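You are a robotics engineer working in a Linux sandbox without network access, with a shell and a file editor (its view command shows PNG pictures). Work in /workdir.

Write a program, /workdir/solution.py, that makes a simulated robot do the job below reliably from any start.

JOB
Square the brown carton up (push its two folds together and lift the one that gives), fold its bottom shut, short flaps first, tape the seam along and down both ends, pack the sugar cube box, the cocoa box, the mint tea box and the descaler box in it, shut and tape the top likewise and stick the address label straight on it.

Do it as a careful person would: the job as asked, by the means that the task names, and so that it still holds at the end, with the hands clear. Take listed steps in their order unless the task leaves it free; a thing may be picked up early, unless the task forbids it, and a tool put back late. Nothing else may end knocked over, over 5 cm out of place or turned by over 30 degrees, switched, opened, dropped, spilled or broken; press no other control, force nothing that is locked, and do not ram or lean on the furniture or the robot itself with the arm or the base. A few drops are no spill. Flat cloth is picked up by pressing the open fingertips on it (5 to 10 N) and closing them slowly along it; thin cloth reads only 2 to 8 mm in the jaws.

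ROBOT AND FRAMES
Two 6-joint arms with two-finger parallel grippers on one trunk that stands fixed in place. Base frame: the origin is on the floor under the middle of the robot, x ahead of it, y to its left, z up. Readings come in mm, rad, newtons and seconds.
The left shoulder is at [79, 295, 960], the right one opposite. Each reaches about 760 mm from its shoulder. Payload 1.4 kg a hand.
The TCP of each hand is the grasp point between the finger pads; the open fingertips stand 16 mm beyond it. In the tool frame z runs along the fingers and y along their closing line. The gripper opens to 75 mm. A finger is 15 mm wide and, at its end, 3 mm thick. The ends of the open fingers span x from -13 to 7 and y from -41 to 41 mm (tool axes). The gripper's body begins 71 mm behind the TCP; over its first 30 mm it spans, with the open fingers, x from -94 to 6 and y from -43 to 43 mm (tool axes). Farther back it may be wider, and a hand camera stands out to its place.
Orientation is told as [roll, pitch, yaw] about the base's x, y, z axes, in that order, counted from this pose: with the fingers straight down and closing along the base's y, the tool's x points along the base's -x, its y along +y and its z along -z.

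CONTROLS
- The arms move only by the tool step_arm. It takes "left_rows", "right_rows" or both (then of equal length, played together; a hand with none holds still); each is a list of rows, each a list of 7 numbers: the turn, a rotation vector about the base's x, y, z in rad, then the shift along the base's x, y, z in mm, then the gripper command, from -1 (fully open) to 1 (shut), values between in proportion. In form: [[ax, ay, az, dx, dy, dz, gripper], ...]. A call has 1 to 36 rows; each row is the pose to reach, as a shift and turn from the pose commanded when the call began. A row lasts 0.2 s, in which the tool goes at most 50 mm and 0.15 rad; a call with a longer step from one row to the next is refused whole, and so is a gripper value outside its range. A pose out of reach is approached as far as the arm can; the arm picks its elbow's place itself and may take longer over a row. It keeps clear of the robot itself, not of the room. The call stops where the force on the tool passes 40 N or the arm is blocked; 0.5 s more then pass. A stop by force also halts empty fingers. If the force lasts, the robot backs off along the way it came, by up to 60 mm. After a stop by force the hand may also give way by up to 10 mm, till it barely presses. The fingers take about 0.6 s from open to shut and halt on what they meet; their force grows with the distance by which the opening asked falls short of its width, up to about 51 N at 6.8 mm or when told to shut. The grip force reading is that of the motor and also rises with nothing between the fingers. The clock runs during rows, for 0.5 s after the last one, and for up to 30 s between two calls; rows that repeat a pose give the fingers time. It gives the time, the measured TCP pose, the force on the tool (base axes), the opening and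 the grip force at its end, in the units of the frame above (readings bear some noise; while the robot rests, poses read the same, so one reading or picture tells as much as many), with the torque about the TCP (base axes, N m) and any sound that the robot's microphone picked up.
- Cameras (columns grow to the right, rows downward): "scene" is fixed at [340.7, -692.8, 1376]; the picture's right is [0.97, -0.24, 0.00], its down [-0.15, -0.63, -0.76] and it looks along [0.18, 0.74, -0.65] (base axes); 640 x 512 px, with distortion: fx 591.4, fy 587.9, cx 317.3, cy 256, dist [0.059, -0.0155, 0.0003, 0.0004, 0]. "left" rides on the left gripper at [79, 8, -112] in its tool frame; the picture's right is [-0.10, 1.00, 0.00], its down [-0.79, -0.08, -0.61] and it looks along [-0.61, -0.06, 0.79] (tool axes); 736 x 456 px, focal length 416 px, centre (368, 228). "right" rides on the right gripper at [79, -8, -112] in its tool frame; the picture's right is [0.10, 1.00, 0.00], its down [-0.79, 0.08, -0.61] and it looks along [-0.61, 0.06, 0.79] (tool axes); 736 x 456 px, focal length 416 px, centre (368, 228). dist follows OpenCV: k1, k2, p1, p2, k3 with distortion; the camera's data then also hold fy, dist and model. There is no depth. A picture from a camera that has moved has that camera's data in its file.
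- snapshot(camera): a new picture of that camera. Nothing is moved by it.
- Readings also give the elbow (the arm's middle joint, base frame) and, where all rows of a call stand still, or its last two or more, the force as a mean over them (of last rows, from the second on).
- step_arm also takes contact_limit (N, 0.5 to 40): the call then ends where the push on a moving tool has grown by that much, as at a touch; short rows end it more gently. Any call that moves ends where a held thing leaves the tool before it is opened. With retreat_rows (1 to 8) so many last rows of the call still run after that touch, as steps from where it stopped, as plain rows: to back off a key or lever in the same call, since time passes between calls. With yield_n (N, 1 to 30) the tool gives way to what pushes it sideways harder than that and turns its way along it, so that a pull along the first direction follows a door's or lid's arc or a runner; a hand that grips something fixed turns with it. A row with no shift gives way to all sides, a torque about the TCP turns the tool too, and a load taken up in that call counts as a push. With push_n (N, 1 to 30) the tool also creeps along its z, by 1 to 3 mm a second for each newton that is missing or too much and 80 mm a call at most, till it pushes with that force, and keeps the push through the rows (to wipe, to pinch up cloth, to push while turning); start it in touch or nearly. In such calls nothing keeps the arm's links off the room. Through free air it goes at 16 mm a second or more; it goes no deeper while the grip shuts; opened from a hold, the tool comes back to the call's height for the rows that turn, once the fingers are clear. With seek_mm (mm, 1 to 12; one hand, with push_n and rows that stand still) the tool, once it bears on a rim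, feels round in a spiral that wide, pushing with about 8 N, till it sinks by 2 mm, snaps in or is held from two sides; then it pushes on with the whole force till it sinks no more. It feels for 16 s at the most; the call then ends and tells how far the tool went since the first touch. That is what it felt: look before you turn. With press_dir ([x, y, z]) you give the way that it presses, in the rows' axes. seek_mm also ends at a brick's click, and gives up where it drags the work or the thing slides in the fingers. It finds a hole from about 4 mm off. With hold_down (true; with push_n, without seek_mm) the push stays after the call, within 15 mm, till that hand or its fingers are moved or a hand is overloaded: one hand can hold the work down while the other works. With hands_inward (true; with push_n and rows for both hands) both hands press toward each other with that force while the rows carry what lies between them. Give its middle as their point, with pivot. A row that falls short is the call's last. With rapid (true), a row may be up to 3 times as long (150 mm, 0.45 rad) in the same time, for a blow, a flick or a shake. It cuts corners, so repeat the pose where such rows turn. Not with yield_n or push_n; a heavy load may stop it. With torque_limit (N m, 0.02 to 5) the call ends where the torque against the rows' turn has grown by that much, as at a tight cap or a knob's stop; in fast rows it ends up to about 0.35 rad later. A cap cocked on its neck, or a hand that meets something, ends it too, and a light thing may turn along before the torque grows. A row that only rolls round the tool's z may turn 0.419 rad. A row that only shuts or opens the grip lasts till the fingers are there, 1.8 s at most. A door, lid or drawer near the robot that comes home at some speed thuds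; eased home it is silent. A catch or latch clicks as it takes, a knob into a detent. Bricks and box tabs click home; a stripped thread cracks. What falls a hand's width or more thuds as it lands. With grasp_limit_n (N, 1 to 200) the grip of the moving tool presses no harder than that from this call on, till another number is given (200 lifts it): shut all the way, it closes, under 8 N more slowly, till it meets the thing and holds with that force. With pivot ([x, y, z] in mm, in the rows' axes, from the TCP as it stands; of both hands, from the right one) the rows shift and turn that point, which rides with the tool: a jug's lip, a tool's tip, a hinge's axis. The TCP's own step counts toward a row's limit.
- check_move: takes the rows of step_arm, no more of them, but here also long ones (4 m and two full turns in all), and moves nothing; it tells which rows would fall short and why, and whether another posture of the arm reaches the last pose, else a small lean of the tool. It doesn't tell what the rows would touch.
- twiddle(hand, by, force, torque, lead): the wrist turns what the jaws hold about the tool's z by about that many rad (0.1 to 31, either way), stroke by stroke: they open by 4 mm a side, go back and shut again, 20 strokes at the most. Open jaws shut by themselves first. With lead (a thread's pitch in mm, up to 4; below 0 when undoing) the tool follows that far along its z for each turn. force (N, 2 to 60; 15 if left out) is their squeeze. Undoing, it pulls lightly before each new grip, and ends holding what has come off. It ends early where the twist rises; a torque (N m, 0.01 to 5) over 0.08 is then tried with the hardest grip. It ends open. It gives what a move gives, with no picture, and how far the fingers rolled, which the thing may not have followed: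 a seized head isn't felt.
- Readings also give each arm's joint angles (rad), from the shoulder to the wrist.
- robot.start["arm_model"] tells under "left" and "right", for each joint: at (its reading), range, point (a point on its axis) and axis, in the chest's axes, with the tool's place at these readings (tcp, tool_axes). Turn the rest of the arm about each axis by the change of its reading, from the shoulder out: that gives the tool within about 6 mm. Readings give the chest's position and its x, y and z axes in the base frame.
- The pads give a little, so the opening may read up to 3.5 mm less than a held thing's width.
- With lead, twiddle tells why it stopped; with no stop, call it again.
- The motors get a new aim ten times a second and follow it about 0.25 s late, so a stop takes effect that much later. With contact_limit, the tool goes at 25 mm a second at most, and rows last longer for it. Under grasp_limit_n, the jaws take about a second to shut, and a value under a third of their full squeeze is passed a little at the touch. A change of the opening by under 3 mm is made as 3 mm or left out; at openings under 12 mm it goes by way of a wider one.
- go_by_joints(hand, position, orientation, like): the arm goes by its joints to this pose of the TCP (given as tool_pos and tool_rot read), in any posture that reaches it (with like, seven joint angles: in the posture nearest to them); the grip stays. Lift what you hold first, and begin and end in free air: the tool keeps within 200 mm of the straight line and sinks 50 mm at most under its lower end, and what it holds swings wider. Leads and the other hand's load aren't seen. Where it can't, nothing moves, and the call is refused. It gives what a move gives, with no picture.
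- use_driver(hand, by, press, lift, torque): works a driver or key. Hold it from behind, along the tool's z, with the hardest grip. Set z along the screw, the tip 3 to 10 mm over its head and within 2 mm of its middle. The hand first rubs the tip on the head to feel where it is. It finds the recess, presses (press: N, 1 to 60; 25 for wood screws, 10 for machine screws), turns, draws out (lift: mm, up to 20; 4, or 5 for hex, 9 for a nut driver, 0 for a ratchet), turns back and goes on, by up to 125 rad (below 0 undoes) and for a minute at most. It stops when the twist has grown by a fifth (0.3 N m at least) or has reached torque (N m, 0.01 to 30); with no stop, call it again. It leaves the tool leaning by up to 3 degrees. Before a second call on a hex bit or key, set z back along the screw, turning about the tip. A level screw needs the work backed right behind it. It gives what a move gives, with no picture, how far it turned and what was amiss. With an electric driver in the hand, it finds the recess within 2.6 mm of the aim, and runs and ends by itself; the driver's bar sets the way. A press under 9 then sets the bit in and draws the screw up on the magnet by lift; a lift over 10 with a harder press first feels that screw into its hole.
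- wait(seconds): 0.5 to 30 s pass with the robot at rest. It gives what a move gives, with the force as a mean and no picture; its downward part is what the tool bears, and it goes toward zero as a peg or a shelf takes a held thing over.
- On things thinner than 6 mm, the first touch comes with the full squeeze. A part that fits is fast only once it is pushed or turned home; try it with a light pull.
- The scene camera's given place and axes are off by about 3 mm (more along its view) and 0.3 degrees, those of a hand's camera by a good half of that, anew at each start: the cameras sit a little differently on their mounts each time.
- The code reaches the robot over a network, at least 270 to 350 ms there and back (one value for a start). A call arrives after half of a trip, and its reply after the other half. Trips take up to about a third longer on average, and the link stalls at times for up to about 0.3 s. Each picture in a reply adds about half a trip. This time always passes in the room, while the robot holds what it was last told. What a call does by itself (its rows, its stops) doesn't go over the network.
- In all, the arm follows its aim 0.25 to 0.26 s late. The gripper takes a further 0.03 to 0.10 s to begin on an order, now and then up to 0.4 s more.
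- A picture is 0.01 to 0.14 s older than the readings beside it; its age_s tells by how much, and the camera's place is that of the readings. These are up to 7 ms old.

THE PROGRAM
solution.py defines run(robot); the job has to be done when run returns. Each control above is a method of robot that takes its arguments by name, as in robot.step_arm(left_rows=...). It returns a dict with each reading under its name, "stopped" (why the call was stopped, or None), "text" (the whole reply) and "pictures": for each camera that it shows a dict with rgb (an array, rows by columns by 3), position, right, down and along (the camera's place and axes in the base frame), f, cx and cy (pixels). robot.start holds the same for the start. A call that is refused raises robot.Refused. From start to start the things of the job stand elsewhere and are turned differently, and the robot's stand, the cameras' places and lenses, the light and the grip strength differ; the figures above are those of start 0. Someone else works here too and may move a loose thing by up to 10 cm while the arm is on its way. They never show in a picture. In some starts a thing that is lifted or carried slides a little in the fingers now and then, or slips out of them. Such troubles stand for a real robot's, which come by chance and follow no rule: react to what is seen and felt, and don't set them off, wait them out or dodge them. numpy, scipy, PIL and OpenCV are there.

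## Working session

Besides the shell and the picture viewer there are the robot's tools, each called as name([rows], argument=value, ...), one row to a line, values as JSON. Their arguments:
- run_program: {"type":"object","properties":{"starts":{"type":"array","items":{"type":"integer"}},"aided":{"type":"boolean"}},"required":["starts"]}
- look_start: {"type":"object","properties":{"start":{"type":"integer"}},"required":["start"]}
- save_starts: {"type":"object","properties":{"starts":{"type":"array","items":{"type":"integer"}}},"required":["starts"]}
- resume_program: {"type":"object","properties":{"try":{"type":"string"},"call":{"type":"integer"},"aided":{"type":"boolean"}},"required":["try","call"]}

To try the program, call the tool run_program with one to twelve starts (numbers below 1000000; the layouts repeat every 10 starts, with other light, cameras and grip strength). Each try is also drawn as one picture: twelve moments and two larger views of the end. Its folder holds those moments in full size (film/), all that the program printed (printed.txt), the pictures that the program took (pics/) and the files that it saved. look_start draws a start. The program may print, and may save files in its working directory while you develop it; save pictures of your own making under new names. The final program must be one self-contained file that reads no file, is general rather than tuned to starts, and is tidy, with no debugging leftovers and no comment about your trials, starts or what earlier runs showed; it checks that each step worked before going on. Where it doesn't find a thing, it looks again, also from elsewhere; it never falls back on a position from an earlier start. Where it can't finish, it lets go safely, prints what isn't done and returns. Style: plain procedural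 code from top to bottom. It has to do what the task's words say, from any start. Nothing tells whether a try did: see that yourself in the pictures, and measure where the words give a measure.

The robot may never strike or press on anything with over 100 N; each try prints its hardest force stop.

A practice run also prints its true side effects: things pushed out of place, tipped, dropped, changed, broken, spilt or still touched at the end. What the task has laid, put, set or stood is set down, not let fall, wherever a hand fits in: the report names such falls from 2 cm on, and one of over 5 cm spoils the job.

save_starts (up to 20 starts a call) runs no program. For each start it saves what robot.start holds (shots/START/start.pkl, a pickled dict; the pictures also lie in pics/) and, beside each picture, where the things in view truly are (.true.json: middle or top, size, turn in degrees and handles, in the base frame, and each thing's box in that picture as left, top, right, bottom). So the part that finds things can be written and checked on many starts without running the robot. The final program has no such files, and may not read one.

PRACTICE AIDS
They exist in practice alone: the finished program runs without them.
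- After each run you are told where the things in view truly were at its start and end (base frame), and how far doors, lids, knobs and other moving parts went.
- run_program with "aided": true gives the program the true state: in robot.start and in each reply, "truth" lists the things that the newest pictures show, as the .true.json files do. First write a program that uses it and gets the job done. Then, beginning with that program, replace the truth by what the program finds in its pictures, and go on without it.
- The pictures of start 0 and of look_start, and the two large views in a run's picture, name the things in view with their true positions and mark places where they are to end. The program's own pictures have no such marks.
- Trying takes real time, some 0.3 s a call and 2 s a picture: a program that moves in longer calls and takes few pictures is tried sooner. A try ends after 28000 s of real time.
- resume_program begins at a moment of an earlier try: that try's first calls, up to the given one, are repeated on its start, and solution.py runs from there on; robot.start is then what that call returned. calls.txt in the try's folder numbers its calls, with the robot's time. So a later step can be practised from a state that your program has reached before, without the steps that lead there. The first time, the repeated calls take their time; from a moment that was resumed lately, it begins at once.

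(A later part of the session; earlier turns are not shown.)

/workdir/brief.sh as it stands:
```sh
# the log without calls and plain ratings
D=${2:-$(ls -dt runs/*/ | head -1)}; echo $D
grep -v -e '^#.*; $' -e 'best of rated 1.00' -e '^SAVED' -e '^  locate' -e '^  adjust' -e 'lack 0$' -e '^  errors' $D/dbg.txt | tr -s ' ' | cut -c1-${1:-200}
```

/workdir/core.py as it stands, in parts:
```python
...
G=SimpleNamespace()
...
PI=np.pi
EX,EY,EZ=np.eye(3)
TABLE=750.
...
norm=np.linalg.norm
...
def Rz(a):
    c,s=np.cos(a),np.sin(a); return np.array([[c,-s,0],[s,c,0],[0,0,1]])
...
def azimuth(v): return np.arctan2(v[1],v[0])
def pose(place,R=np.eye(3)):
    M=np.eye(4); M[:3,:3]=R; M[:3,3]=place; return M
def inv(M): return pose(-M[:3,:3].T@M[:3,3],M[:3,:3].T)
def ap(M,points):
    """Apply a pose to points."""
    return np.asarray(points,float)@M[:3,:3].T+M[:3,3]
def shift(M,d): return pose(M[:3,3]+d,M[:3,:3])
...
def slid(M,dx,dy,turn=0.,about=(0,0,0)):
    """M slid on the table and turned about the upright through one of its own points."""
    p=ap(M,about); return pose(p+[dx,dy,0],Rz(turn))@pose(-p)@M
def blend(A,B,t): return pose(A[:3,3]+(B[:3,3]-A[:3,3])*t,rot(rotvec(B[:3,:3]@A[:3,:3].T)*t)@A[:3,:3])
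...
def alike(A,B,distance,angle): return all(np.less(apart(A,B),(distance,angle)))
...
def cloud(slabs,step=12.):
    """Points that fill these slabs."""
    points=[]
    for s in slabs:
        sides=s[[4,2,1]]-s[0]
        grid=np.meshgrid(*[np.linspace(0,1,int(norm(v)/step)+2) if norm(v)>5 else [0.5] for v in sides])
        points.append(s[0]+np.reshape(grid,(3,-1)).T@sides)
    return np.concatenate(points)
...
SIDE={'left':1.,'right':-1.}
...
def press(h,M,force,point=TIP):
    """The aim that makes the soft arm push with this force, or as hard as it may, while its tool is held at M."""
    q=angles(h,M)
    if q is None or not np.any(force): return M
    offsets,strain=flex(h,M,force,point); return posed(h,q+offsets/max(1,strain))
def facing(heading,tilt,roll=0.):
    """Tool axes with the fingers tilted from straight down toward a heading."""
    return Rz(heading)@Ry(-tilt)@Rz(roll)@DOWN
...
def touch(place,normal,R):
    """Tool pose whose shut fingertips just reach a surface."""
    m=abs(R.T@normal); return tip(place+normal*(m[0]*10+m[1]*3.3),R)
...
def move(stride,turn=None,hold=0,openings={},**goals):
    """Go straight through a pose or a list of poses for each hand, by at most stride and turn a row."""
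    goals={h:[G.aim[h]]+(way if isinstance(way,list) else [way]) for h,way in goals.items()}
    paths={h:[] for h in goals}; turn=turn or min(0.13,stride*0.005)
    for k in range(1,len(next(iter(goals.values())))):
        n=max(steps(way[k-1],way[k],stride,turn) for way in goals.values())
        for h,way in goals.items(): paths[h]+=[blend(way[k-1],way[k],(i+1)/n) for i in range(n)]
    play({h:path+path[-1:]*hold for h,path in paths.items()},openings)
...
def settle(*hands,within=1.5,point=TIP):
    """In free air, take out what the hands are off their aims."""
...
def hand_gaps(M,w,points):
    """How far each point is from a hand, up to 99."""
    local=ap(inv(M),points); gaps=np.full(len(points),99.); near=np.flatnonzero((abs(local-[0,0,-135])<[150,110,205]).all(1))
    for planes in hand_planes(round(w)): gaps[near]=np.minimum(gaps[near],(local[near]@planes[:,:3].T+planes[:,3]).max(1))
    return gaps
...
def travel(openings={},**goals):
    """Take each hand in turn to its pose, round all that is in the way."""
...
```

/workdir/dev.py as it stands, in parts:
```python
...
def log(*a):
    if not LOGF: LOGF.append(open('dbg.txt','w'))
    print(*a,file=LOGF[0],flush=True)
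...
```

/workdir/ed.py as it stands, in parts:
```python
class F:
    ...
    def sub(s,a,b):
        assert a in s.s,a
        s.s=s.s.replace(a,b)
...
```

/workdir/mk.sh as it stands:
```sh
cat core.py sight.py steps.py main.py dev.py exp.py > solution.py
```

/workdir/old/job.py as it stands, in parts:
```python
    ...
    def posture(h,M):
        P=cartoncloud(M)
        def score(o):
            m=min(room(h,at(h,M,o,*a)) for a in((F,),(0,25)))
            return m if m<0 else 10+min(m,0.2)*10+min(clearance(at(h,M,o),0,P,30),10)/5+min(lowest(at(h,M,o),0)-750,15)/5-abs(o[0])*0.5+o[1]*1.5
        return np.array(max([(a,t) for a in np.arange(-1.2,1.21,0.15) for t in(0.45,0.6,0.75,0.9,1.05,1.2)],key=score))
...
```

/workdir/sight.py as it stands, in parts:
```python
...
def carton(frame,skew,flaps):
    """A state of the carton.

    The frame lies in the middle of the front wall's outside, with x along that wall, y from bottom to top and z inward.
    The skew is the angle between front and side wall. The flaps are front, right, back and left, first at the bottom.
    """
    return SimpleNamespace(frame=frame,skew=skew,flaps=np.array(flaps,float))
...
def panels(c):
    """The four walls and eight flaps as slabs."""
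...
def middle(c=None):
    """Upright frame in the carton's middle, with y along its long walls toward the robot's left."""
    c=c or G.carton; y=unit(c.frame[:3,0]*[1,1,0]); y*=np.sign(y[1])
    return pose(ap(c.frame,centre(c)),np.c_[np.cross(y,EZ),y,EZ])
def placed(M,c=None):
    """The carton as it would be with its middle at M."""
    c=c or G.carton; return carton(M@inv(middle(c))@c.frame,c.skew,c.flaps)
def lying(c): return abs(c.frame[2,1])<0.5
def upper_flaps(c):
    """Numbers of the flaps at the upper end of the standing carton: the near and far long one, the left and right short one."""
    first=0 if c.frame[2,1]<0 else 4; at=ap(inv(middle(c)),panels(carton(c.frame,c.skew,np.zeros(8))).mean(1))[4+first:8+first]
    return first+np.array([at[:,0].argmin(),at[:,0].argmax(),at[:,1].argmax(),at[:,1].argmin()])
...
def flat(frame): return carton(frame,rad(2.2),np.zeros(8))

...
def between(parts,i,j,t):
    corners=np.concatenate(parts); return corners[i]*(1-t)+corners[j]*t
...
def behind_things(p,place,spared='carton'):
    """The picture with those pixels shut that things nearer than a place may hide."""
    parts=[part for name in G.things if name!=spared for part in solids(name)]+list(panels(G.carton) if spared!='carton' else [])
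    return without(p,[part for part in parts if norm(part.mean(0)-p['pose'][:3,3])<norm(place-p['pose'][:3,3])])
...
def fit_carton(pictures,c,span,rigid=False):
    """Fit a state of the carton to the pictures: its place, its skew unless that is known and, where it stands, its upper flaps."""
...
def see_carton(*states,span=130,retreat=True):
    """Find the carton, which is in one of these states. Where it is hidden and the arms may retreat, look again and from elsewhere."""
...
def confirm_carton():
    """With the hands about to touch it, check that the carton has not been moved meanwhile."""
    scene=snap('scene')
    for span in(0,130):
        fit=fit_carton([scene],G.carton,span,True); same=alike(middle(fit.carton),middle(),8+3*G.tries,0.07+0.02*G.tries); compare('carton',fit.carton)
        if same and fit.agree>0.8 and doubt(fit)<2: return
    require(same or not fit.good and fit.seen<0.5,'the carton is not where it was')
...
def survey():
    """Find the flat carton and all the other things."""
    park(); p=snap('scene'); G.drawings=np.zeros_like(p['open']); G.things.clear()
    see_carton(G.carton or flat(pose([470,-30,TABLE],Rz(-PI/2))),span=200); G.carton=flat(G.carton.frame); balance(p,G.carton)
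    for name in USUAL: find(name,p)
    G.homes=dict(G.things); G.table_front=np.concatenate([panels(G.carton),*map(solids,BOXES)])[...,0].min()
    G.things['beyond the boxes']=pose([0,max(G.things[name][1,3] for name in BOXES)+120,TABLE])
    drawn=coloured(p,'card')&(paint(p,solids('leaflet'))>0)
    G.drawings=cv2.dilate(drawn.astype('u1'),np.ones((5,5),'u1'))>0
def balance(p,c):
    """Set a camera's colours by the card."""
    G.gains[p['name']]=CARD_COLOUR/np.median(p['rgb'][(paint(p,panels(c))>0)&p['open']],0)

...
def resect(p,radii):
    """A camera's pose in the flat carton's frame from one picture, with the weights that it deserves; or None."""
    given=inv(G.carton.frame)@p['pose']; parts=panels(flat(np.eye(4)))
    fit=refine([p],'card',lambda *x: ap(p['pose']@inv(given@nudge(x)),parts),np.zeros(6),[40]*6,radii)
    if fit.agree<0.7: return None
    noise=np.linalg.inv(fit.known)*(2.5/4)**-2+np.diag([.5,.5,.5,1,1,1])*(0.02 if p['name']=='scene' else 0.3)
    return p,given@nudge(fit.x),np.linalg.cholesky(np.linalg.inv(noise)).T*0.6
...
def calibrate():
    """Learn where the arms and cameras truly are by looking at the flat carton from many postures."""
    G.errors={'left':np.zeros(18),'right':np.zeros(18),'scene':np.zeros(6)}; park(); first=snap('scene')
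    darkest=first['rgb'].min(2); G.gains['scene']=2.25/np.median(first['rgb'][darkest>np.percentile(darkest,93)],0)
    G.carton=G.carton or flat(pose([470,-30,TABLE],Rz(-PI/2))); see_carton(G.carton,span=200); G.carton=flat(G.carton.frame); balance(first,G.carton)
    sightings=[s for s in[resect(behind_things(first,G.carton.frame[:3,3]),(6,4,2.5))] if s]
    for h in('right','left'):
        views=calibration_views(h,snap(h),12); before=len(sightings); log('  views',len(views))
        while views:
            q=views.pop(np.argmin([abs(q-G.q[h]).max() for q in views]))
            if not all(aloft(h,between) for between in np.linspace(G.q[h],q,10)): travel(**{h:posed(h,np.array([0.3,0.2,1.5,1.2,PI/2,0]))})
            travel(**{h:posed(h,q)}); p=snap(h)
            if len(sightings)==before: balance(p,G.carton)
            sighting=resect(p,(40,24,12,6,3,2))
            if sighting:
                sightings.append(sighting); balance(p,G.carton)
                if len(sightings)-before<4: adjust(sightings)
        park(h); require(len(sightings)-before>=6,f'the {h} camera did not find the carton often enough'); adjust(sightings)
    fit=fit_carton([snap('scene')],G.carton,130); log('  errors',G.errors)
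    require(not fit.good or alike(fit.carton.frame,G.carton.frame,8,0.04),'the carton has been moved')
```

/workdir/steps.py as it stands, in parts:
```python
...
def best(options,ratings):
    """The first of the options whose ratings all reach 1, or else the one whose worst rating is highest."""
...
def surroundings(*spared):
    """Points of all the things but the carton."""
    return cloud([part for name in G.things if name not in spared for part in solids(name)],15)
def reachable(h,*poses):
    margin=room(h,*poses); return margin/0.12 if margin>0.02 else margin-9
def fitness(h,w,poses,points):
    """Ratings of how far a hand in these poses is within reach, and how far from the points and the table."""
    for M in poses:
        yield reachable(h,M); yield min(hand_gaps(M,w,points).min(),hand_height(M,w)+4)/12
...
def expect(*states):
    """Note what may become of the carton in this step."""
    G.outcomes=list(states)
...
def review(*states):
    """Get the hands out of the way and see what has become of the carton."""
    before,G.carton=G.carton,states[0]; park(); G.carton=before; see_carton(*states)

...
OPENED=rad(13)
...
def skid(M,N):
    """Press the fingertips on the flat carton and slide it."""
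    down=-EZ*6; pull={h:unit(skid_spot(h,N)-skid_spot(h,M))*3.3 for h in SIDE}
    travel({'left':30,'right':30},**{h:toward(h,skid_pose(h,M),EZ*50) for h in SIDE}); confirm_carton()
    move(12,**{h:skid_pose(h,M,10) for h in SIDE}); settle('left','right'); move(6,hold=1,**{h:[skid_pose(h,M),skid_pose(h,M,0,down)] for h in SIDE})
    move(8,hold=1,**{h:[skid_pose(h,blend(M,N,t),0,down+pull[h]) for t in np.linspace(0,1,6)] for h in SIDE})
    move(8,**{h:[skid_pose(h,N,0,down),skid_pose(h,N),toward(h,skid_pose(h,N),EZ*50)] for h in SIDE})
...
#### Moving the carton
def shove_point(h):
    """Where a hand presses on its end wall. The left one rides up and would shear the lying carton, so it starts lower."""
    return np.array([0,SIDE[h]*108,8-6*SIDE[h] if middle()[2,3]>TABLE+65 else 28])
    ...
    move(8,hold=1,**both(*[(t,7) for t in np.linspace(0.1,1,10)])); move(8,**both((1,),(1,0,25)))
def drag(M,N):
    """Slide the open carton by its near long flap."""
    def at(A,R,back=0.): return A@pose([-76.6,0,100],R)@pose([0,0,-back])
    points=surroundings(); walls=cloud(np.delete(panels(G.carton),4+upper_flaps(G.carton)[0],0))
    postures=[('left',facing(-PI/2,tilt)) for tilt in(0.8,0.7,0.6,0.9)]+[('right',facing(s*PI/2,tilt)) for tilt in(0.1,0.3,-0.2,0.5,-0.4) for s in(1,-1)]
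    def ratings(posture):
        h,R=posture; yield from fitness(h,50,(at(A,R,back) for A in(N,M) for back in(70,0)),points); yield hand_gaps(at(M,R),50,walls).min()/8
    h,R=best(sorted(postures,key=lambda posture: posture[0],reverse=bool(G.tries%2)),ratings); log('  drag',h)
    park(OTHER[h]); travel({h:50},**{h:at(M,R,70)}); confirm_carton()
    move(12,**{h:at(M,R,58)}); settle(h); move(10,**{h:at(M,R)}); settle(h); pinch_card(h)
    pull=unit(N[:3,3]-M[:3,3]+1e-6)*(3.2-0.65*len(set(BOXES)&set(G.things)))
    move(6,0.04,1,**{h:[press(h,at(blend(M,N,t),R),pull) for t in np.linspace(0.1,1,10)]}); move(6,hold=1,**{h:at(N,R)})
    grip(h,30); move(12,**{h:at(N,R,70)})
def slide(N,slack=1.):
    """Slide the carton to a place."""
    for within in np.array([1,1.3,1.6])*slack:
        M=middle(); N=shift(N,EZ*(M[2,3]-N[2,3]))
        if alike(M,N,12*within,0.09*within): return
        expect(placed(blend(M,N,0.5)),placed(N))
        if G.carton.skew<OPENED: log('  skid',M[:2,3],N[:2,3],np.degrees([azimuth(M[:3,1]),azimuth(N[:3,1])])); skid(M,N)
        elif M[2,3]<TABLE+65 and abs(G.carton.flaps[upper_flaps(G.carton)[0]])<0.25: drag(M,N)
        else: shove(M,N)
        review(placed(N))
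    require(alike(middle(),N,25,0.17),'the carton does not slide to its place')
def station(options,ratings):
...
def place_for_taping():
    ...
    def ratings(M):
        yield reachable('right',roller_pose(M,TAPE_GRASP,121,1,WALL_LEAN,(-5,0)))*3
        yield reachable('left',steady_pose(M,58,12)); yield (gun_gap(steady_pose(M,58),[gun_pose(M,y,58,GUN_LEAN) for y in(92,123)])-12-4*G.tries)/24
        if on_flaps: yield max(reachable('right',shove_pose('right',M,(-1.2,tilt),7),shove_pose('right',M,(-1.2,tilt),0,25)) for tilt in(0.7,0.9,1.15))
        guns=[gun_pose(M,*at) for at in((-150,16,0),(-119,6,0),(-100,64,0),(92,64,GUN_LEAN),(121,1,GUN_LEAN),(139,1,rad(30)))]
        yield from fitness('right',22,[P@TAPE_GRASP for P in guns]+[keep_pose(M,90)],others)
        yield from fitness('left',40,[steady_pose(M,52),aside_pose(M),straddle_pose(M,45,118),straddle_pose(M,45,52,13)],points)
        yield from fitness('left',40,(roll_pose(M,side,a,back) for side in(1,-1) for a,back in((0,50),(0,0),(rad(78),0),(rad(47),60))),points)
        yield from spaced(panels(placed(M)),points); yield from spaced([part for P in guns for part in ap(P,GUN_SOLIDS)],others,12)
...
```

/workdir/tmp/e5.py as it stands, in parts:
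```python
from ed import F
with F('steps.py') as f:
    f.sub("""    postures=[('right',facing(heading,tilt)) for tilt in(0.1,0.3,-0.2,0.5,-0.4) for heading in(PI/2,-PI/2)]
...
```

```bash
cd /workdir; cat > e1.py <<'E'
from ed import F
with F('steps.py') as f:
    f.between('def shove_point(h):','def drag(M,N):','''SHOVE_POSTURES=np.array(list(product(np.outer([1,-1],np.arange(0.6,1.3,0.1)).ravel(),np.arange(0.45,1.2,0.12))))
def shove_point(h,half=108):
    """Where a hand presses on its wall. The left one rides up and would shear the lying carton, so it starts lower."""
    return np.array([0,SIDE[h]*half,8-6*SIDE[h] if middle()[2,3]>TABLE+65 else 28])
def shove_pose(h,M,posture,force=0.,off=0.,half=108):
    normal=M[:3,1]*SIDE[h]; R=facing(azimuth(-normal)+posture[0]*SIDE[h],posture[1])
    return press(h,touch(ap(M,shove_point(h,half))+normal*off,normal,R),-normal*force)
def shove_reach(h,M,postures=SHOVE_POSTURES):
    return max(reachable(h,shove_pose(h,M,posture,7),shove_pose(h,M,posture,0,25)) for posture in postures)
def shove_postures(h,M,N,half):
    """Heading and tilt with which a hand presses on a wall of the carton, at M and at N. Its fingertips only grip aslant."""
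    points=surroundings(); walls=ap(inv(M),cloud(panels(G.carton),10)); walls=walls[norm(walls-shove_point(h,half),axis=1)>30]
    def ratings(A,posture):
        away,on,pressing=(shove_pose(h,A,posture,*how,half) for how in((0,25),(0,0),(7,0)))
        yield (abs(posture[0])-0.5)/0.2
        yield from fitness(h,0,[away,on],points); yield reachable(h,pressing); yield hand_gaps(inv(A)@on,0,walls).min()/6
    options=sorted(SHOVE_POSTURES,key=lambda posture: abs(posture[0])/2-posture[1]-np.sign(posture[0]))
    last=best(options,lambda posture: ratings(N,posture))
    def on_the_way(first): return(rating for t in(0,0.25,0.5,0.75) for rating in ratings(blend(M,N,t),first*(1-t)+last*t))
    return best(options,on_the_way),last
def shove(M,N,half=108):
    """Slide the carton between the two hands, which press on the walls that stand this far to either side of M."""
    ends={h:shove_postures(h,M,N,half) for h in SIDE}
    def at(h,t,force=0.,off=0.): return shove_pose(h,blend(M,N,t),ends[h][0]*(1-t)+ends[h][1]*t,force,off,half)
    def both(*stages): return {h:[at(h,*stage) for stage in stages] for h in SIDE}
    travel({'left':0,'right':0},**{h:at(h,0,0,25) for h in SIDE}); confirm_carton()
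    move(12,**both((0,0,8))); settle('left','right'); move(5,hold=1,**both((0,),(0,7)))
    move(8,hold=1,**both(*[(t,7) for t in np.linspace(0.1,1,10)])); move(8,**both((1,),(1,0,25)))
def turn_back(M):
    """Turn the standing carton by its long walls, to bring its end walls within reach."""
    quarter=-np.sign(azimuth(M[:3,0]))*PI/2; turned=placed(slid(M,0,0,quarter/4))
    expect(turned); shove(slid(M,0,0,quarter),slid(M,0,0,quarter*1.25),78); review(turned)
''')
    f.sub('''    for within in np.array([1,1.3,1.6])*slack:
        M=middle(); N=shift(N,EZ*(M[2,3]-N[2,3]))
        if alike(M,N,12*within,0.09*within): return
        expect(placed(blend(M,N,0.5)),placed(N))
        if G.carton.skew<OPENED: log('  skid',M[:2,3],N[:2,3],np.degrees([azimuth(M[:3,1]),azimuth(N[:3,1])])); skid(M,N)
        elif M[2,3]<TABLE+65 and abs(G.carton.flaps[upper_flaps(G.carton)[0]])<0.25: drag(M,N)
        else: shove(M,N)
''','''    for within in np.array([1,1.3,1.6])*slack:
        M=middle(); N=shift(N,EZ*(M[2,3]-N[2,3]))
        if alike(M,N,12*within,0.09*within): return
        if G.carton.skew<OPENED: way=skid
        elif M[2,3]<TABLE+65 and abs(G.carton.flaps[upper_flaps(G.carton)[0]])<0.25: way=drag
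        else: way=shove
        if way is shove and not lying(G.carton) and min(shove_reach(h,M) for h in SIDE)<1.2: turn_back(M)
        expect(placed(blend(middle(),N,0.5)),placed(N)); log(' ',way.__name__,M[:2,3],N[:2,3],np.degrees([azimuth(M[:3,1]),azimuth(N[:3,1])])); way(middle(),N)
''')
    f.sub("""yield max(reachable('right',shove_pose('right',M,(-1.2,tilt),7),shove_pose('right',M,(-1.2,tilt),0,25)) for tilt in(0.7,0.9,1.15))""","""yield shove_reach('right',M,[(1.2,0.7),(1.2,0.9),(1.2,1.15)])""")
with F('sight.py') as f:
    f.sub('''    G.carton=G.carton or flat(pose([470,-30,TABLE],Rz(-PI/2))); see_carton(G.carton,span=200); G.carton=flat(G.carton.frame); balance(first,G.carton)
    sightings=[s for s in[resect(behind_things(first,G.carton.frame[:3,3]),(6,4,2.5))] if s]
''','''    G.carton=flat(pose([470,-30,TABLE],Rz(-PI/2))); G.carton=flat(fit_carton([first],G.carton,200).carton.frame)
    sightings=[s for s in[resect(first,(6,4,2.5))] if s]
    if not sightings: see_carton(G.carton,span=200); G.carton=flat(G.carton.frame)
    balance(first,G.carton)
''')
    f.sub("see_carton(G.carton or flat(pose([470,-30,TABLE],Rz(-PI/2))),span=200)","see_carton(G.carton,span=200)")
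E
python3 e1.py; grep -n "shove_p" steps.py | cut -c1-120; sed -n 48,53p core.py; grep -n "def review" -A8 steps.py; cat ed.py
```

```text
179:def shove_point(h,half=108):
182:def shove_pose(h,M,posture,force=0.,off=0.,half=108):
184:    return press(h,touch(ap(M,shove_point(h,half))+normal*off,normal,R),-normal*force)
186:    return max(reachable(h,shove_pose(h,M,posture,7),shove_pose(h,M,posture,0,25)) for posture in postures)
187:def shove_postures(h,M,N,half):
189:    points=surroundings(); walls=ap(inv(M),cloud(panels(G.carton),10)); walls=walls[norm(walls-shove_point(h,half),a
191:        away,on,pressing=(shove_pose(h,A,posture,*how,half) for how in((0,25),(0,0),(7,0)))
200:    ends={h:shove_postures(h,M,N,half) for h in SIDE}
201:    def at(h,t,force=0.,off=0.): return shove_pose(h,blend(M,N,t),ends[h][0]*(1-t)+ends[h][1]*t,force,off,half)
    """Small pose change from a shift and a turn, the turn in mm on a lever of 200 mm."""
    return pose(x[:3],rot(np.asarray(x[3:6])/200))
def slid(M,dx,dy,turn=0.,about=(0,0,0)):
    """M slid on the table and turned about the upright through one of its own points."""
    p=ap(M,about); return pose(p+[dx,dy,0],Rz(turn))@pose(-p)@M
def blend(A,B,t): return pose(A[:3,3]+(B[:3,3]-A[:3,3])*t,rot(rotvec(B[:3,:3]@A[:3,:3].T)*t)@A[:3,:3])
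48:def review(*states):
49-    """Get the hands out of the way and see what has become of the carton."""
50-    before,G.carton=G.carton,states[0]; park(); G.carton=before; see_carton(*states)
51-
52-#### Squaring the carton up
53-# From this skew on, a hand can get under the raised fold.
54-OPENED=rad(13)
55-def pin_pose(C,y,z): return tip(ap(C,[30,y,z]),facing(azimuth(C[:3,1])-0.3,0.85,-PI/2))
56-def bend_pose(C,skew,lean,force=0.):
class F:
    def __init__(s,name): s.name=name; s.s=open('/workdir/'+name).read()
    def __enter__(s): return s
    def __exit__(s,*e):
        if e[0] is None: open('/workdir/'+s.name,'w').write(s.s)
    def sub(s,a,b):
        assert a in s.s,a
        s.s=s.s.replace(a,b)
    def between(s,a,b,new):
        i=s.s.index(a); j=s.s.index(b,i+1) if b else len(s.s); s.s=s.s[:i]+new+s.s[j:]
```

```bash
cd /workdir; for k in 95 96 97 99; do echo "#### $k"; cat runs/154_start$k/printed.txt | head; grep -n -e TROUBLE runs/154_start$k/dbg.txt | cut -c1-200; done; sh brief.sh 200 runs/154_start97 | grep -v fold_lean | grep -B16 -A10 "out of reach"
```

```text
#### 95
Could not tape the seam: the tape does not go down the far end.
Could not tape the seam: a move was cut short (stopped in row 1 (right hand): the held thing left the tool; the commanded pose is now the measured one).
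Could not pack the mint tea box: the mint tea box is not where it was.
505:TROUBLE the tape does not go down the far end [('tape', 1223)]
556:TROUBLE a move was cut short (stopped in row 1 (right hand): the held thing left the tool; the commanded pose is now the measured one) [('tape', 1219), ('run_gun', 1185), ('travel', 305)]
889:TROUBLE the mint tea box is not where it was [('pack', 1271), ('take_box', 1251), ('spot', 594)]
#### 96
Could not pack the sugar cube box: a move was cut short (stopped in row 1 (left hand): the held thing left the tool; the commanded pose is now the measured one).
Could not pack the sugar cube box: the sugar cube box is not where it was.
587:TROUBLE a move was cut short (stopped in row 1 (left hand): the held thing left the tool; the commanded pose is now the measured one) [('pack', 1272), ('travel', 305)]
616:TROUBLE the sugar cube box is not where it was [('pack', 1271), ('take_box', 1251), ('spot', 594)]
#### 97
Could not tape the seam: the tape gun has slid in the fingers.
Could not tape the seam: a pose is out of reach of the right arm.
335:TROUBLE the tape gun has slid in the fingers [('tape', 1219), ('run_gun', 1185), ('sight_gun', 1156)]
368:TROUBLE a pose is out of reach of the right arm [('tape', 1219), ('take_gun', 1091), ('travel', 296)]
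#### 99
Could not pack the mint tea box: the mint tea box does not go down into the carton.
604:TROUBLE the mint tea box does not go down into the carton [('pack', 1275)]
== 9 tape the seam 57s 15:38:33
 SEE tape gun [ 660. -428. 779.] 36 err [ 1.7 -0.5 0. ] -0.1
 route right 2 15 lack 0 
 route left 1 4 lack 0 
 gun aside -51 score 11.1
TROUBLE the tape gun has slid in the fingers [('tape', 1219), ('run_gun', 1185), ('sight_gun', 1156)]
 route right 1 22 lack 0 
 carton ['scene'] [-0.2 0.1] [ 0.2 -0.2 1.3 -0.1 -0.4 0.7] seen 1.00 agree 0.96 doubt 0.4 cover 49232
 carton ['scene'] [0.1 0.5] [ 0.1 -0.2] seen 1.00 agree 0.86 doubt 0.5 cover 49170
 carton ['scene'] [-0.2 0.1] [ 0.2 -0.2 1.3 -0.1 -0.4 0.7] seen 1.00 agree 0.96 doubt 0.4 cover 49232
 SEE carton [491. -87. 877.] 146 sk 87 [ 45 100 43 97 0 0 0 0]
 SEE sugar cube box [403. 126. 768.] 2 err [-2.4 -0.9 0. ] 0.0
 SEE label [685. 151. 825.] -10 err [-3.1 -1.9 0. ] 0.5
 SEE descaler box [524. 238. 765.] 16 err [-2.4 -1. 0. ] -0.4
 SEE cocoa box [397. 219. 770.] -14 err [-2.3 -1.3 0. ] 0.0
 SEE tape gun [ 666. -447. 779.] 26 err [1.7 1.9 0. ] 0.2
TROUBLE a pose is out of reach of the right arm [('tape', 1219), ('take_gun', 1091), ('travel', 296)]
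 carton ['scene'] [ 0. -0.1] [-0.1 0.2 -0.6 0. -0.4 0.7] seen 1.00 agree 0.95 doubt 0.4 cover 48894
 carton ['scene'] [-0. 0.4] [ 0. -0.1] seen 1.00 agree 0.87 doubt 0.5 cover 49173
 carton ['scene'] [-0.1 0.1] [ 0. -0.1 0.2 -0. -11.1 -0.7] seen 1.00 agree 0.95 doubt 0.4 cover 48735
 SEE carton [491. -87. 877.] 146 sk 88 [ 44 100 43 97 0 0 0 0]
 SEE sugar cube box [403. 126. 768.] 2 err [-2.4 -0.9 0. ] -0.1
 SEE label [685. 151. 825.] -10 err [-3.1 -1.9 0. ] 0.5
 SEE descaler box [524. 238. 765.] 16 err [-2.5 -1. 0. ] -0.3
 SEE cocoa box [398. 219. 770.] -14 err [-2.2 -1.3 0. ] 0.0
 best of rated 0.97 @1 turn_gun.<locals>.ratings
 carry 0 [ 0.6 0. -0.8]
--
 roll [ 4.1 93. 56.6] 6
 roll [ 4.4 99.5 56.6] 3
 roll [ 2.5 114.2 50. ] 2
 far
 roll [ 4.3 123.2 37.7] -1
#636 t=1738 R [317.1 82.2 934.2] e=[-17.5 19.8 2.3] F=[-4.4 3.5 -2.6] w=21.9; ['heard: rip']
 roll [ -5.5 112. 15.5] 3
#637 t=1739 R [318.9 86. 918.7] e=[-17.8 21.2 -3.6] F=[-5.5 0.5 -1.2] w=21.8; ['heard: rip']
 roll [ -4.2 112.1 1.3] 5
 down 112.06953257829852 1.3396549255447496
 roll [ 7.6 114. 1.7] 0
 roll [ 6.6 114.7 4.7] -3
#640 t=1747 R [366.1 43.1 982.4] e=[-15.9 18. 3. ] F=[-1.6 5.8 -6.5] w=21.8; ['heard: snap']
 roll [ 3.6 118. 6.3] -6
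 sounds [' rip, rip', ' rip rip rip rip rip, rip rip, rip', ' rip rip ']
 route right 2 58 lack 2 
#651 t=1780 R [ 500.2 -513.4 777.3] e=[ 7.1 -1.6 5.2] F=[ 0.2 0.2 -0.2] w=49.8; ["right hand out of reach, approached as far as the arm can: row 1 (row 1: the arm can't take that pose from this postur
 carton ['scene'] [-0.5 -0.2] [ 0.1 -0.3] seen 1.00 agree 0.98 doubt 0.5 cover 41031
 SEE carton [527. -82. 804.] 142 sk 89 [90 90 90 90 90 90 90 90]
 seam [1. 1. 1. 1. 1. 1. 1. 1. 1. 1. 1. 1. 1.]
== 22 put the tape gun back 156s 15:51:16
 carry 0 [ 0.6 0. -0.8]
 SEE tape gun [ 670. -424. 779.] 38 err [2.1 1.9 0. ] 0.3
 route right 1 3 lack 0 
 SEE tape gun [ 666. -455. 779.] 9
== 23 peel the label off 157s 15:51:32
 SEE label [686. 150. 825.] -10 err [-1.3 -2.1 0. ] 0.2
```

```bash
cd /workdir; awk '/^#### The tape gun|^#### Tap/{f=1} f' steps.py | head -5; grep -n "^####" steps.py; sed -n '/^def turn_gun/,/^def place_for_taping/p' steps.py; sed -n '/^def run_gun/,/^#### Pack/p' steps.py
```

```text
#### Taping
# The hand's pose in the gun's frame: for taping, and turned about for carrying it.
TAPE_GRASP=pose([-190,32.5,-7],DOWN@Rz(PI))
def carry_grasp(tilt=35): return pose([-190-tilt*0.186,32.5,-7],Ry(-rad(tilt))@DOWN)
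def rolled(grasp,roll):
2:#### Choosing places and postures
52:#### Squaring the carton up
177:#### Moving the carton
299:#### Folding the flaps
382:#### Taping
525:#### Packing
583:#### The label
def turn_gun():
    """Lay the gun so that it can be taken for taping."""
    home=G.homes['tape gun']; points=surroundings('tape gun'); others=np.r_[points,cloud(panels(G.carton))]
    if min(gun_fitness(G.things['tape gun'],[TAPE_GRASP],points))>0.5: return
    options=sorted(product(range(0,-101,-20),[-25],rad(range(20,81,6))),key=lambda x: 60*x[2]-x[0])
    def ratings(place):
        yield from gun_fitness(place,(TAPE_GRASP,carry_grasp()),points); yield from spaced(ap(place,GUN_SOLIDS),others,50)
    carry_gun(best((slid(home,*x,HUB) for x in options),ratings))
def return_gun():
    home=G.homes['tape gun']
    if alike(G.things['tape gun'],home,15,0.1): return
    carry_gun(home); park(); find('tape gun')
    require(alike(G.things['tape gun'],home,25,0.17),'the tape gun is not back in its place')
def gun_pose(M,y,z,lean):
    """The gun with its roller at (y, z) over the carton's seam and its handle leaning toward the left end."""
    x=-EZ*np.cos(lean)-EY*np.sin(lean); up=EZ*np.sin(lean)-EY*np.cos(lean)
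    return M@pose([0,y,z],np.c_[x,up,np.cross(x,up)])
def roller_pose(M,grasp,y,z,lean,force=(0,0)): return press('right',gun_pose(M,y,z,lean)@grasp,M[:3,:3]@np.r_[0,force],inv(grasp)[:3,3])
def straddle_pose(M,y,z,force=0.): return press('left',tip(ap(M,[0,y,z]),M[:3,:3]@facing(-PI/2,0.55),NAIL),-EZ*force)
def aside_pose(M): return toward('left',tip(ap(M,[100,30,100]),facing(-PI/2,1.1)),M[:3,0]*40)
def steady_pose(M,z,force=0.): return press('left',tip(ap(M,[55,-8,z]),facing(-1.6,1.28)),-EZ*force)
def steady(M):
    """Bear down on the carton: harder while it is empty, and less hard where the arm counts that as being blocked."""
    for force in np.array([1,0.8,0.6])*(12 if M[2,3]>TABLE+100 else 8):
        try: move(8,hold=1,left=[steady_pose(M,58),steady_pose(M,58,force)]); return
        except Trouble: continue
def gun_gap(P,guns):
    """Least distance from the left arm, with its hand at P, to the gun in any of these poses."""
    if room('left',P)<0: return -99.
    return min(balls_gap(links('left',angles('left',P)),np.c_[ap(gun,GUN_BALLS[:,:3]),GUN_BALLS[:,3]]) for gun in guns)
# How far the gun leans at the far edge, and on the far end, where its blade must stay off the wall.
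GUN_LEAN,WALL_LEAN=rad(57),rad(62)
def place_for_taping():
def run_gun():
    """Hold the long flaps down, run the gun up one end, along the seam and down the other end, and cut."""
    M=middle(); grasp=G.held['right'].grasp; push=5; down=8; tail=6; line=steer=0.
    def roller(*at): return roller_pose(shift(M,M[:3,0]*(line+steer)),grasp,*at)
    def found(): return ap(inv(M)@here('right'),inv(grasp)[:3,3])
    def roll(stride,*stages):
        """Take the roller through these stages, steer it back toward its line, and tell where it has got to."""
        nonlocal steer
        move(stride,0.04,1,right=[roller(*at) for at in stages]); steer=np.clip(steer+0.6*(line-found()[0]),-15,15); log('  roll',found(),round(steer))
        return found()[1:]
    def round_edge(start,lean,depth):
        """Feel the roller on round an edge until it is this deep under the face that it leaves, whose angle from upright is start."""
        def normal(a): return np.array([np.sin(a),np.cos(a)])
        place=first=found()[1:]; lead=6
        for _ in range(18):
            sunk=(first-place)@normal(start)
            if sunk>depth: return place
            a=start+np.arccos(np.clip(1-(sunk-1)/17,0,1)); onward=normal(a+PI/2)
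            force=0.5*onward-3.5*normal(min(a+0.3*(sunk>3),start+PI/2)); before=place; place=roll(8,(*(place+lead*onward),lean,force))
            lead=lead+4 if(place-before)@onward<2.5 else 6
        raise Trouble('the roller does not go round an edge')
    expect(folded(upper_flaps(G.carton),SHUT),G.carton)
    travel({'left':75},right=toward('right',roller(-140,60,0),EZ*45),left=straddle_pose(M,45,118)); grasp=sight_gun()
    move(15,right=[roller(-150,z,0) for z in(60,tail+10)]); confirm_carton(); straddle(M); M=middle(); listen()
    # The tape rips off its roll as long as it is being laid, and snaps where it parts.
    for line,force in((0,push),(0,6.5),(11,6),(-11,6)):
        steer=0.; move(10,right=roller(-128,tail,0)); settle('right',point=inv(grasp)[:3,3])
        roll(4,(-119,tail,0),*[(-119,tail,0,(force,0))]*2); log('  touch',found())
        if 'rip' in listen(): break
    else: raise Trouble('the tape does not catch on the carton')
    roll(4,(-119,42,0,(push,0))); top=round_edge(-PI/2,0,20)[1]; sounds=[listen()]
    for y in(-70,-40,-10): roll(5,(y,top,0,(0,-down)))
    # The tape now holds the flaps. The left hand makes way, and steadies the carton from behind the gun.
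    move(10,left=[straddle_pose(M,45,50,4),straddle_pose(M,45,52),straddle_pose(M,60,85)]); travel({'left':0},left=aside_pose(M))
    for part in np.linspace(0,1,13)[1:].reshape(3,4): roll(5,*[(95*t-10,top,GUN_LEAN*t,(0,-down)) for t in part])
    roll(5,(92,top,GUN_LEAN,(0,-push))); move(12,left=[steady_pose(M,z) for z in(90,64)]); settle('left'); steady(M)
    round_edge(0,GUN_LEAN,4); sounds.append(listen()); log('  far')
    roll(5,(122,35,WALL_LEAN)); aim=14; y,z=roll(4,(119,31,WALL_LEAN,(-push,0)),(119,aim,WALL_LEAN,(-push,0)))
    for _ in range(4):
        if z<2 or 'snap' in G.heard: break
        aim-=min(z,10); y,z=roll(4,(119,aim,WALL_LEAN,(-push,0)))
    log('  down',y,z)
    for lean in rad([50,43,36,29,22]):
        if 'snap' not in G.heard: roll(4,(y+max(0,rad(42)-lean)*26,z,lean,(-3,0)))
    sounds.append(listen().partition('snap')[0]); log('  sounds',sounds)
    G.rips=[0 if 'snap' in sound else sound.count('rip') for sound in sounds]
    move(6,right=roller(y+18,z,rad(30))); move(12,left=[steady_pose(M,z) for z in(58,85)]); park('left'); move(12,right=roller(y+25,z+90,rad(30)))
def far_tail():
    """How far the left camera sees the tape go down the carton's far end."""
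    M=middle(); p=overlook('left',ap(M,[0,108,20]),230,0,0.7); park()
    if p is None: return 0
    strips=[share(p,'tape',[ap(M,block((-12,108,z),(12,108.2,z+4)))]) for z in range(44,-30,-4)]; log('  tail',np.array(strips))
    return 4+4*np.argmin(np.greater([*strips,0],0.4))
def tape():
    """Tape the seam at the upper end of the carton, and see that the tape lies on it."""
    if not any(G.rips):
        turn_gun(); place_for_taping(); take_gun(TAPE_GRASP); run_gun(); lay('right',G.held['right'].source)
    review(folded(upper_flaps(G.carton),SHUT)); scene=snap('scene'); (near,along,far),G.rips=G.rips,[0,0,0]
    seam=[share(scene,'tape',[ap(middle(),block((-12,y,52),(12,y+15,52.2)))]) for y in range(-97,90,15)]; log('  seam',np.array(seam))
    require(near and along>5,'the tape did not run off in one piece'); require(min(seam)>0.3,'the tape does not cover the seam')
    require(far>1 or far and far_tail()>30,'the tape does not go down the far end')

#### Packing
```

```bash
cd /workdir; sed -n 455,640p runs/154_start95/dbg.txt | grep -v fold_lean | grep -v -e '^#.*; $' -e 'best of rated 1.00' -e '^  locate' -e 'lack 0' -e "carton \['" -e "SEE .* box" | tr -s ' ' | cut -c1-170
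```

```text
 roll [ 3.8 95.8 58.7] 5
 roll [ 3.5 103.6 57.9] 3
 roll [ 2.7 112.1 56.8] 2
#311 t=850 R [ 278.5 67.1 1049.5] e=[-1.9 4.2 18.6] F=[ 0.6 0.7 -1.9] w=21.8; ['heard: rip']
 roll [ -4.1 125. 38.8] 4
 far
 roll [ 7. 124.2 39.9] 0
#313 t=856 R [ 276.8 69.3 1013.7] e=[-14.9 17.1 9. ] F=[-3.5 2.1 -1. ] w=21.8; ['heard: rip']
 roll [ -1.1 110.9 22.7] 0
 roll [ -1.7 110.6 12.9] 2
 roll [ -0.5 111.3 2.2] 2
 roll [ -1.3 110.9 -2. ] 3
 down 110.85869337889616 -2.0257453886654844
 roll [ 3.7 111.2 -1. ] 0
 roll [ 1.8 111.3 1.9] -1
#319 t=868 R [ 330.3 32.4 1051.4] e=[-14.6 14. 0.6] F=[-3.9 2.6 -8. ] w=21.8; ['heard: snap']
 roll [ 3.3 113.6 2.6] -3
 sounds [' rip, rip rip', ' rip rip rip rip, rip rip, rip rip rip rip', ' rip ']
 SEE carton [495. -97. 877.] 149 sk 88 [90 90 90 90 0 0 0 0]
 seam [1. 1. 1. 1. 1. 1. 1. 1. 1. 1. 1. 1. 1.]
 tail [1. 1. 1. 1. 0.7 0. 0. 0. 0. 0. 0. 0. 0. 0. 0. 0. 0. 0. 0. ]
TROUBLE the tape does not go down the far end [('tape', 1223)]
 SEE carton [496. -97. 877.] 148 sk 88 [77 91 57 99 0 0 0 0]
 SEE label [670. 182. 825.] 22 err [ 1.6 -0.4 0. ] 0.7
 best of rated 0.57 @7 shove_postures.<locals>.<lambda>
 best of rated 0.26 @7 shove_postures.<locals>.on_the_way
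 SEE carton [497. -97. 877.] 149 sk 88 [77 91 57 99 0 0 0 0] err [3.7 0.5 0.6] 0.3 true sk 87 [ 90 100 91 100 1 0 0 1] tilt 0
 SEE carton [493. -90. 877.] 147 sk 88 [77 89 57 99 0 0 0 0]
 SEE tape gun [ 666. -450. 779.] 42 err [8.1 2.7 0. ] 1.0
#367 t=998 R [ 515.1 -551.5 828.3] e=[-136. -388.5 -362.8] F=[ 2. -1.2 1. ] w=0.0; ['stopped in row 1 (right hand): the held thing left the tool; the commanded pose is no
TROUBLE a move was cut short (stopped in row 1 (right hand): the held thing left the tool; the commanded pose is now the measured one) [('tape', 1219), ('run_gun', 1185),
 SEE carton [492. -90. 877.] 147 sk 88 [90 90 90 90 0 0 0 0]
 SEE label [670. 182. 825.] 22 err [ 1.7 -0.4 0. ] 0.7
 SEE tape gun [ 663. -456. 779.] 43
 SEE tape gun [ 666. -453. 779.] 44 err [7.9 2. 0. ] 0.9
 gun aside 8 score 14.0
 SEE carton [493. -89. 877.] 147 sk 87 [90 90 90 90 0 0 0 0] err [3.2 0.9 0.5] 0.1 true sk 87 [ 90 100 90 99 1 0 0 1] tilt 0
 SEE carton [495. -87. 877.] 147 sk 88 [90 90 90 90 0 0 0 0] err [ 2.8 -0.1 0.6] 0.2 true sk 87 [ 90 100 90 90 0 0 0 1] tilt 0
 straddle -4.571021217622493 42.44491829929572
#409 t=1079 R [ 628.2 -156.9 1066.9] e=[ 24.9 -23.1 17. ] F=[ 5.5 -3.1 -2.5] w=21.8; ['heard: rip']
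 roll [ -3.6 -111.5 1.3] 2
 touch [ -3.6 -111.5 1.3]
#410 t=1082 R [ 630.5 -157.1 1098.1] e=[ 25.5 -25.2 10.5] F=[ 3.1 -2.4 -8.2] w=21.8; ['heard: rip, rip']
 roll [ -3. -111.4 32.9] 4
 roll [ 1.1 -112.1 39.4] 3
 roll [ -0.2 -113. 42.8] 3
 roll [ -0.3 -113.1 46.2] 4
 roll [ -0.6 -110.5 52.4] 4
 roll [ 1.2 -79.6 62.1] 3
#416 t=1092 R [ 588.6 -129.2 1125. ] e=[-0.9 -0.3 55.6] F=[ 3.4 -1.2 3.7] w=21.8; ['heard: rip']
 roll [ -2. -66. 58.8] 4
#417 t=1094 R [ 568.7 -115.4 1126.2] e=[ 4.9 -3.9 57.3] F=[ 4.9 -0.4 3.4] w=21.8; ['heard: rip']
 roll [ 0.4 -45.9 59.1] 4
#418 t=1096 R [ 542.9 -99.6 1126.3] e=[ 5.3 -4. 58.2] F=[ 5. -0.7 4.7] w=21.8; ['heard: rip']
 roll [ 0.3 -16.4 59. ] 4
```

```bash
cd /workdir; for d in runs/15[0-4]_start*; do grep -q "sounds" $d/dbg.txt && { echo -n "${d#runs/} "; grep -e "  sounds" -e "  tail" -e "  down" $d/dbg.txt | python3 -c "
import sys,re
o=[]
for l in sys.stdin:
    if 'sounds' in l: o.append(str([s.count('rip') for s in eval(l.split('sounds')[1])]))
    elif 'down' in l: o.append('d%.0f,%.0f'%tuple(map(float,l.split()[1:3])))
    else: o.append('TAIL %d'%(4*l.count('1.')))
print(' '.join(o))"; }; done
```

```text
150_start70 d112,2 [2, 9, 2] d114,-3 [2, 9, 3]
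150_start71 d112,-1 [3, 10, 3] d115,-5 [2, 10, 3]
150_start72 d116,0 [3, 10, 3] d119,1 [3, 9, 3]
150_start73 d109,1 [2, 10, 3] d115,-3 [2, 11, 3]
150_start75 d114,1 [3, 9, 3] d116,-0 [3, 10, 3]
150_start76 d110,2 [3, 9, 3] d112,-8 [2, 10, 2]
150_start78 d113,-0 [2, 11, 2] d116,-9 [3, 9, 2]
150_start79 d114,-1 [2, 9, 3] d115,2 [3, 9, 3]
152_start77 d114,0 [2, 8, 2]
153_start80 d114,1 [3, 9, 2] d113,-3 [2, 8, 2]
153_start81 d110,1 [3, 10, 3] d115,-5 [2, 9, 3]
153_start82 d112,1 [2, 10, 3] d116,1 [3, 9, 2]
153_start83 d110,1 [2, 9, 3] d114,-1 [2, 9, 2]
153_start84 d110,1 [3, 10, 2] d113,-4 [3, 8, 2]
153_start85 d111,0 [3, 10, 1] TAIL 20 d112,-1 [2, 10, 3] d111,2 [3, 9, 3]
153_start86 d111,-0 [2, 10, 3] d112,-6 [2, 10, 2]
153_start87 d112,0 [3, 8, 2] d113,1 [2, 9, 2]
153_start88 d111,2 [3, 10, 3] d117,-3 [3, 10, 2]
153_start89 d113,0 [3, 10, 3] d115,-2 [3, 10, 3]
154_start91 d115,0 [3, 9, 3]
154_start92 d113,-0 [2, 9, 2] d115,-2 [3, 9, 3]
154_start93 d111,2 [2, 9, 3] d115,-0 [4, 9, 3]
154_start94 d111,1 [3, 9, 2] d116,3 [3, 8, 2]
154_start95 d111,-2 [3, 10, 1] TAIL 16 d112,1 [2, 9, 2] d113,-0 [3, 9, 3]
154_start96 d112,1 [3, 10, 2] d116,-3 [3, 10, 3]
154_start97 d111,1 [2, 9, 3] d112,1 [2, 8, 2]
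154_start98 d113,-0 [3, 11, 2] d115,-5 [3, 9, 2]
154_start99 d114,1 [3, 10, 3] d116,-6 [3, 10, 3]
```

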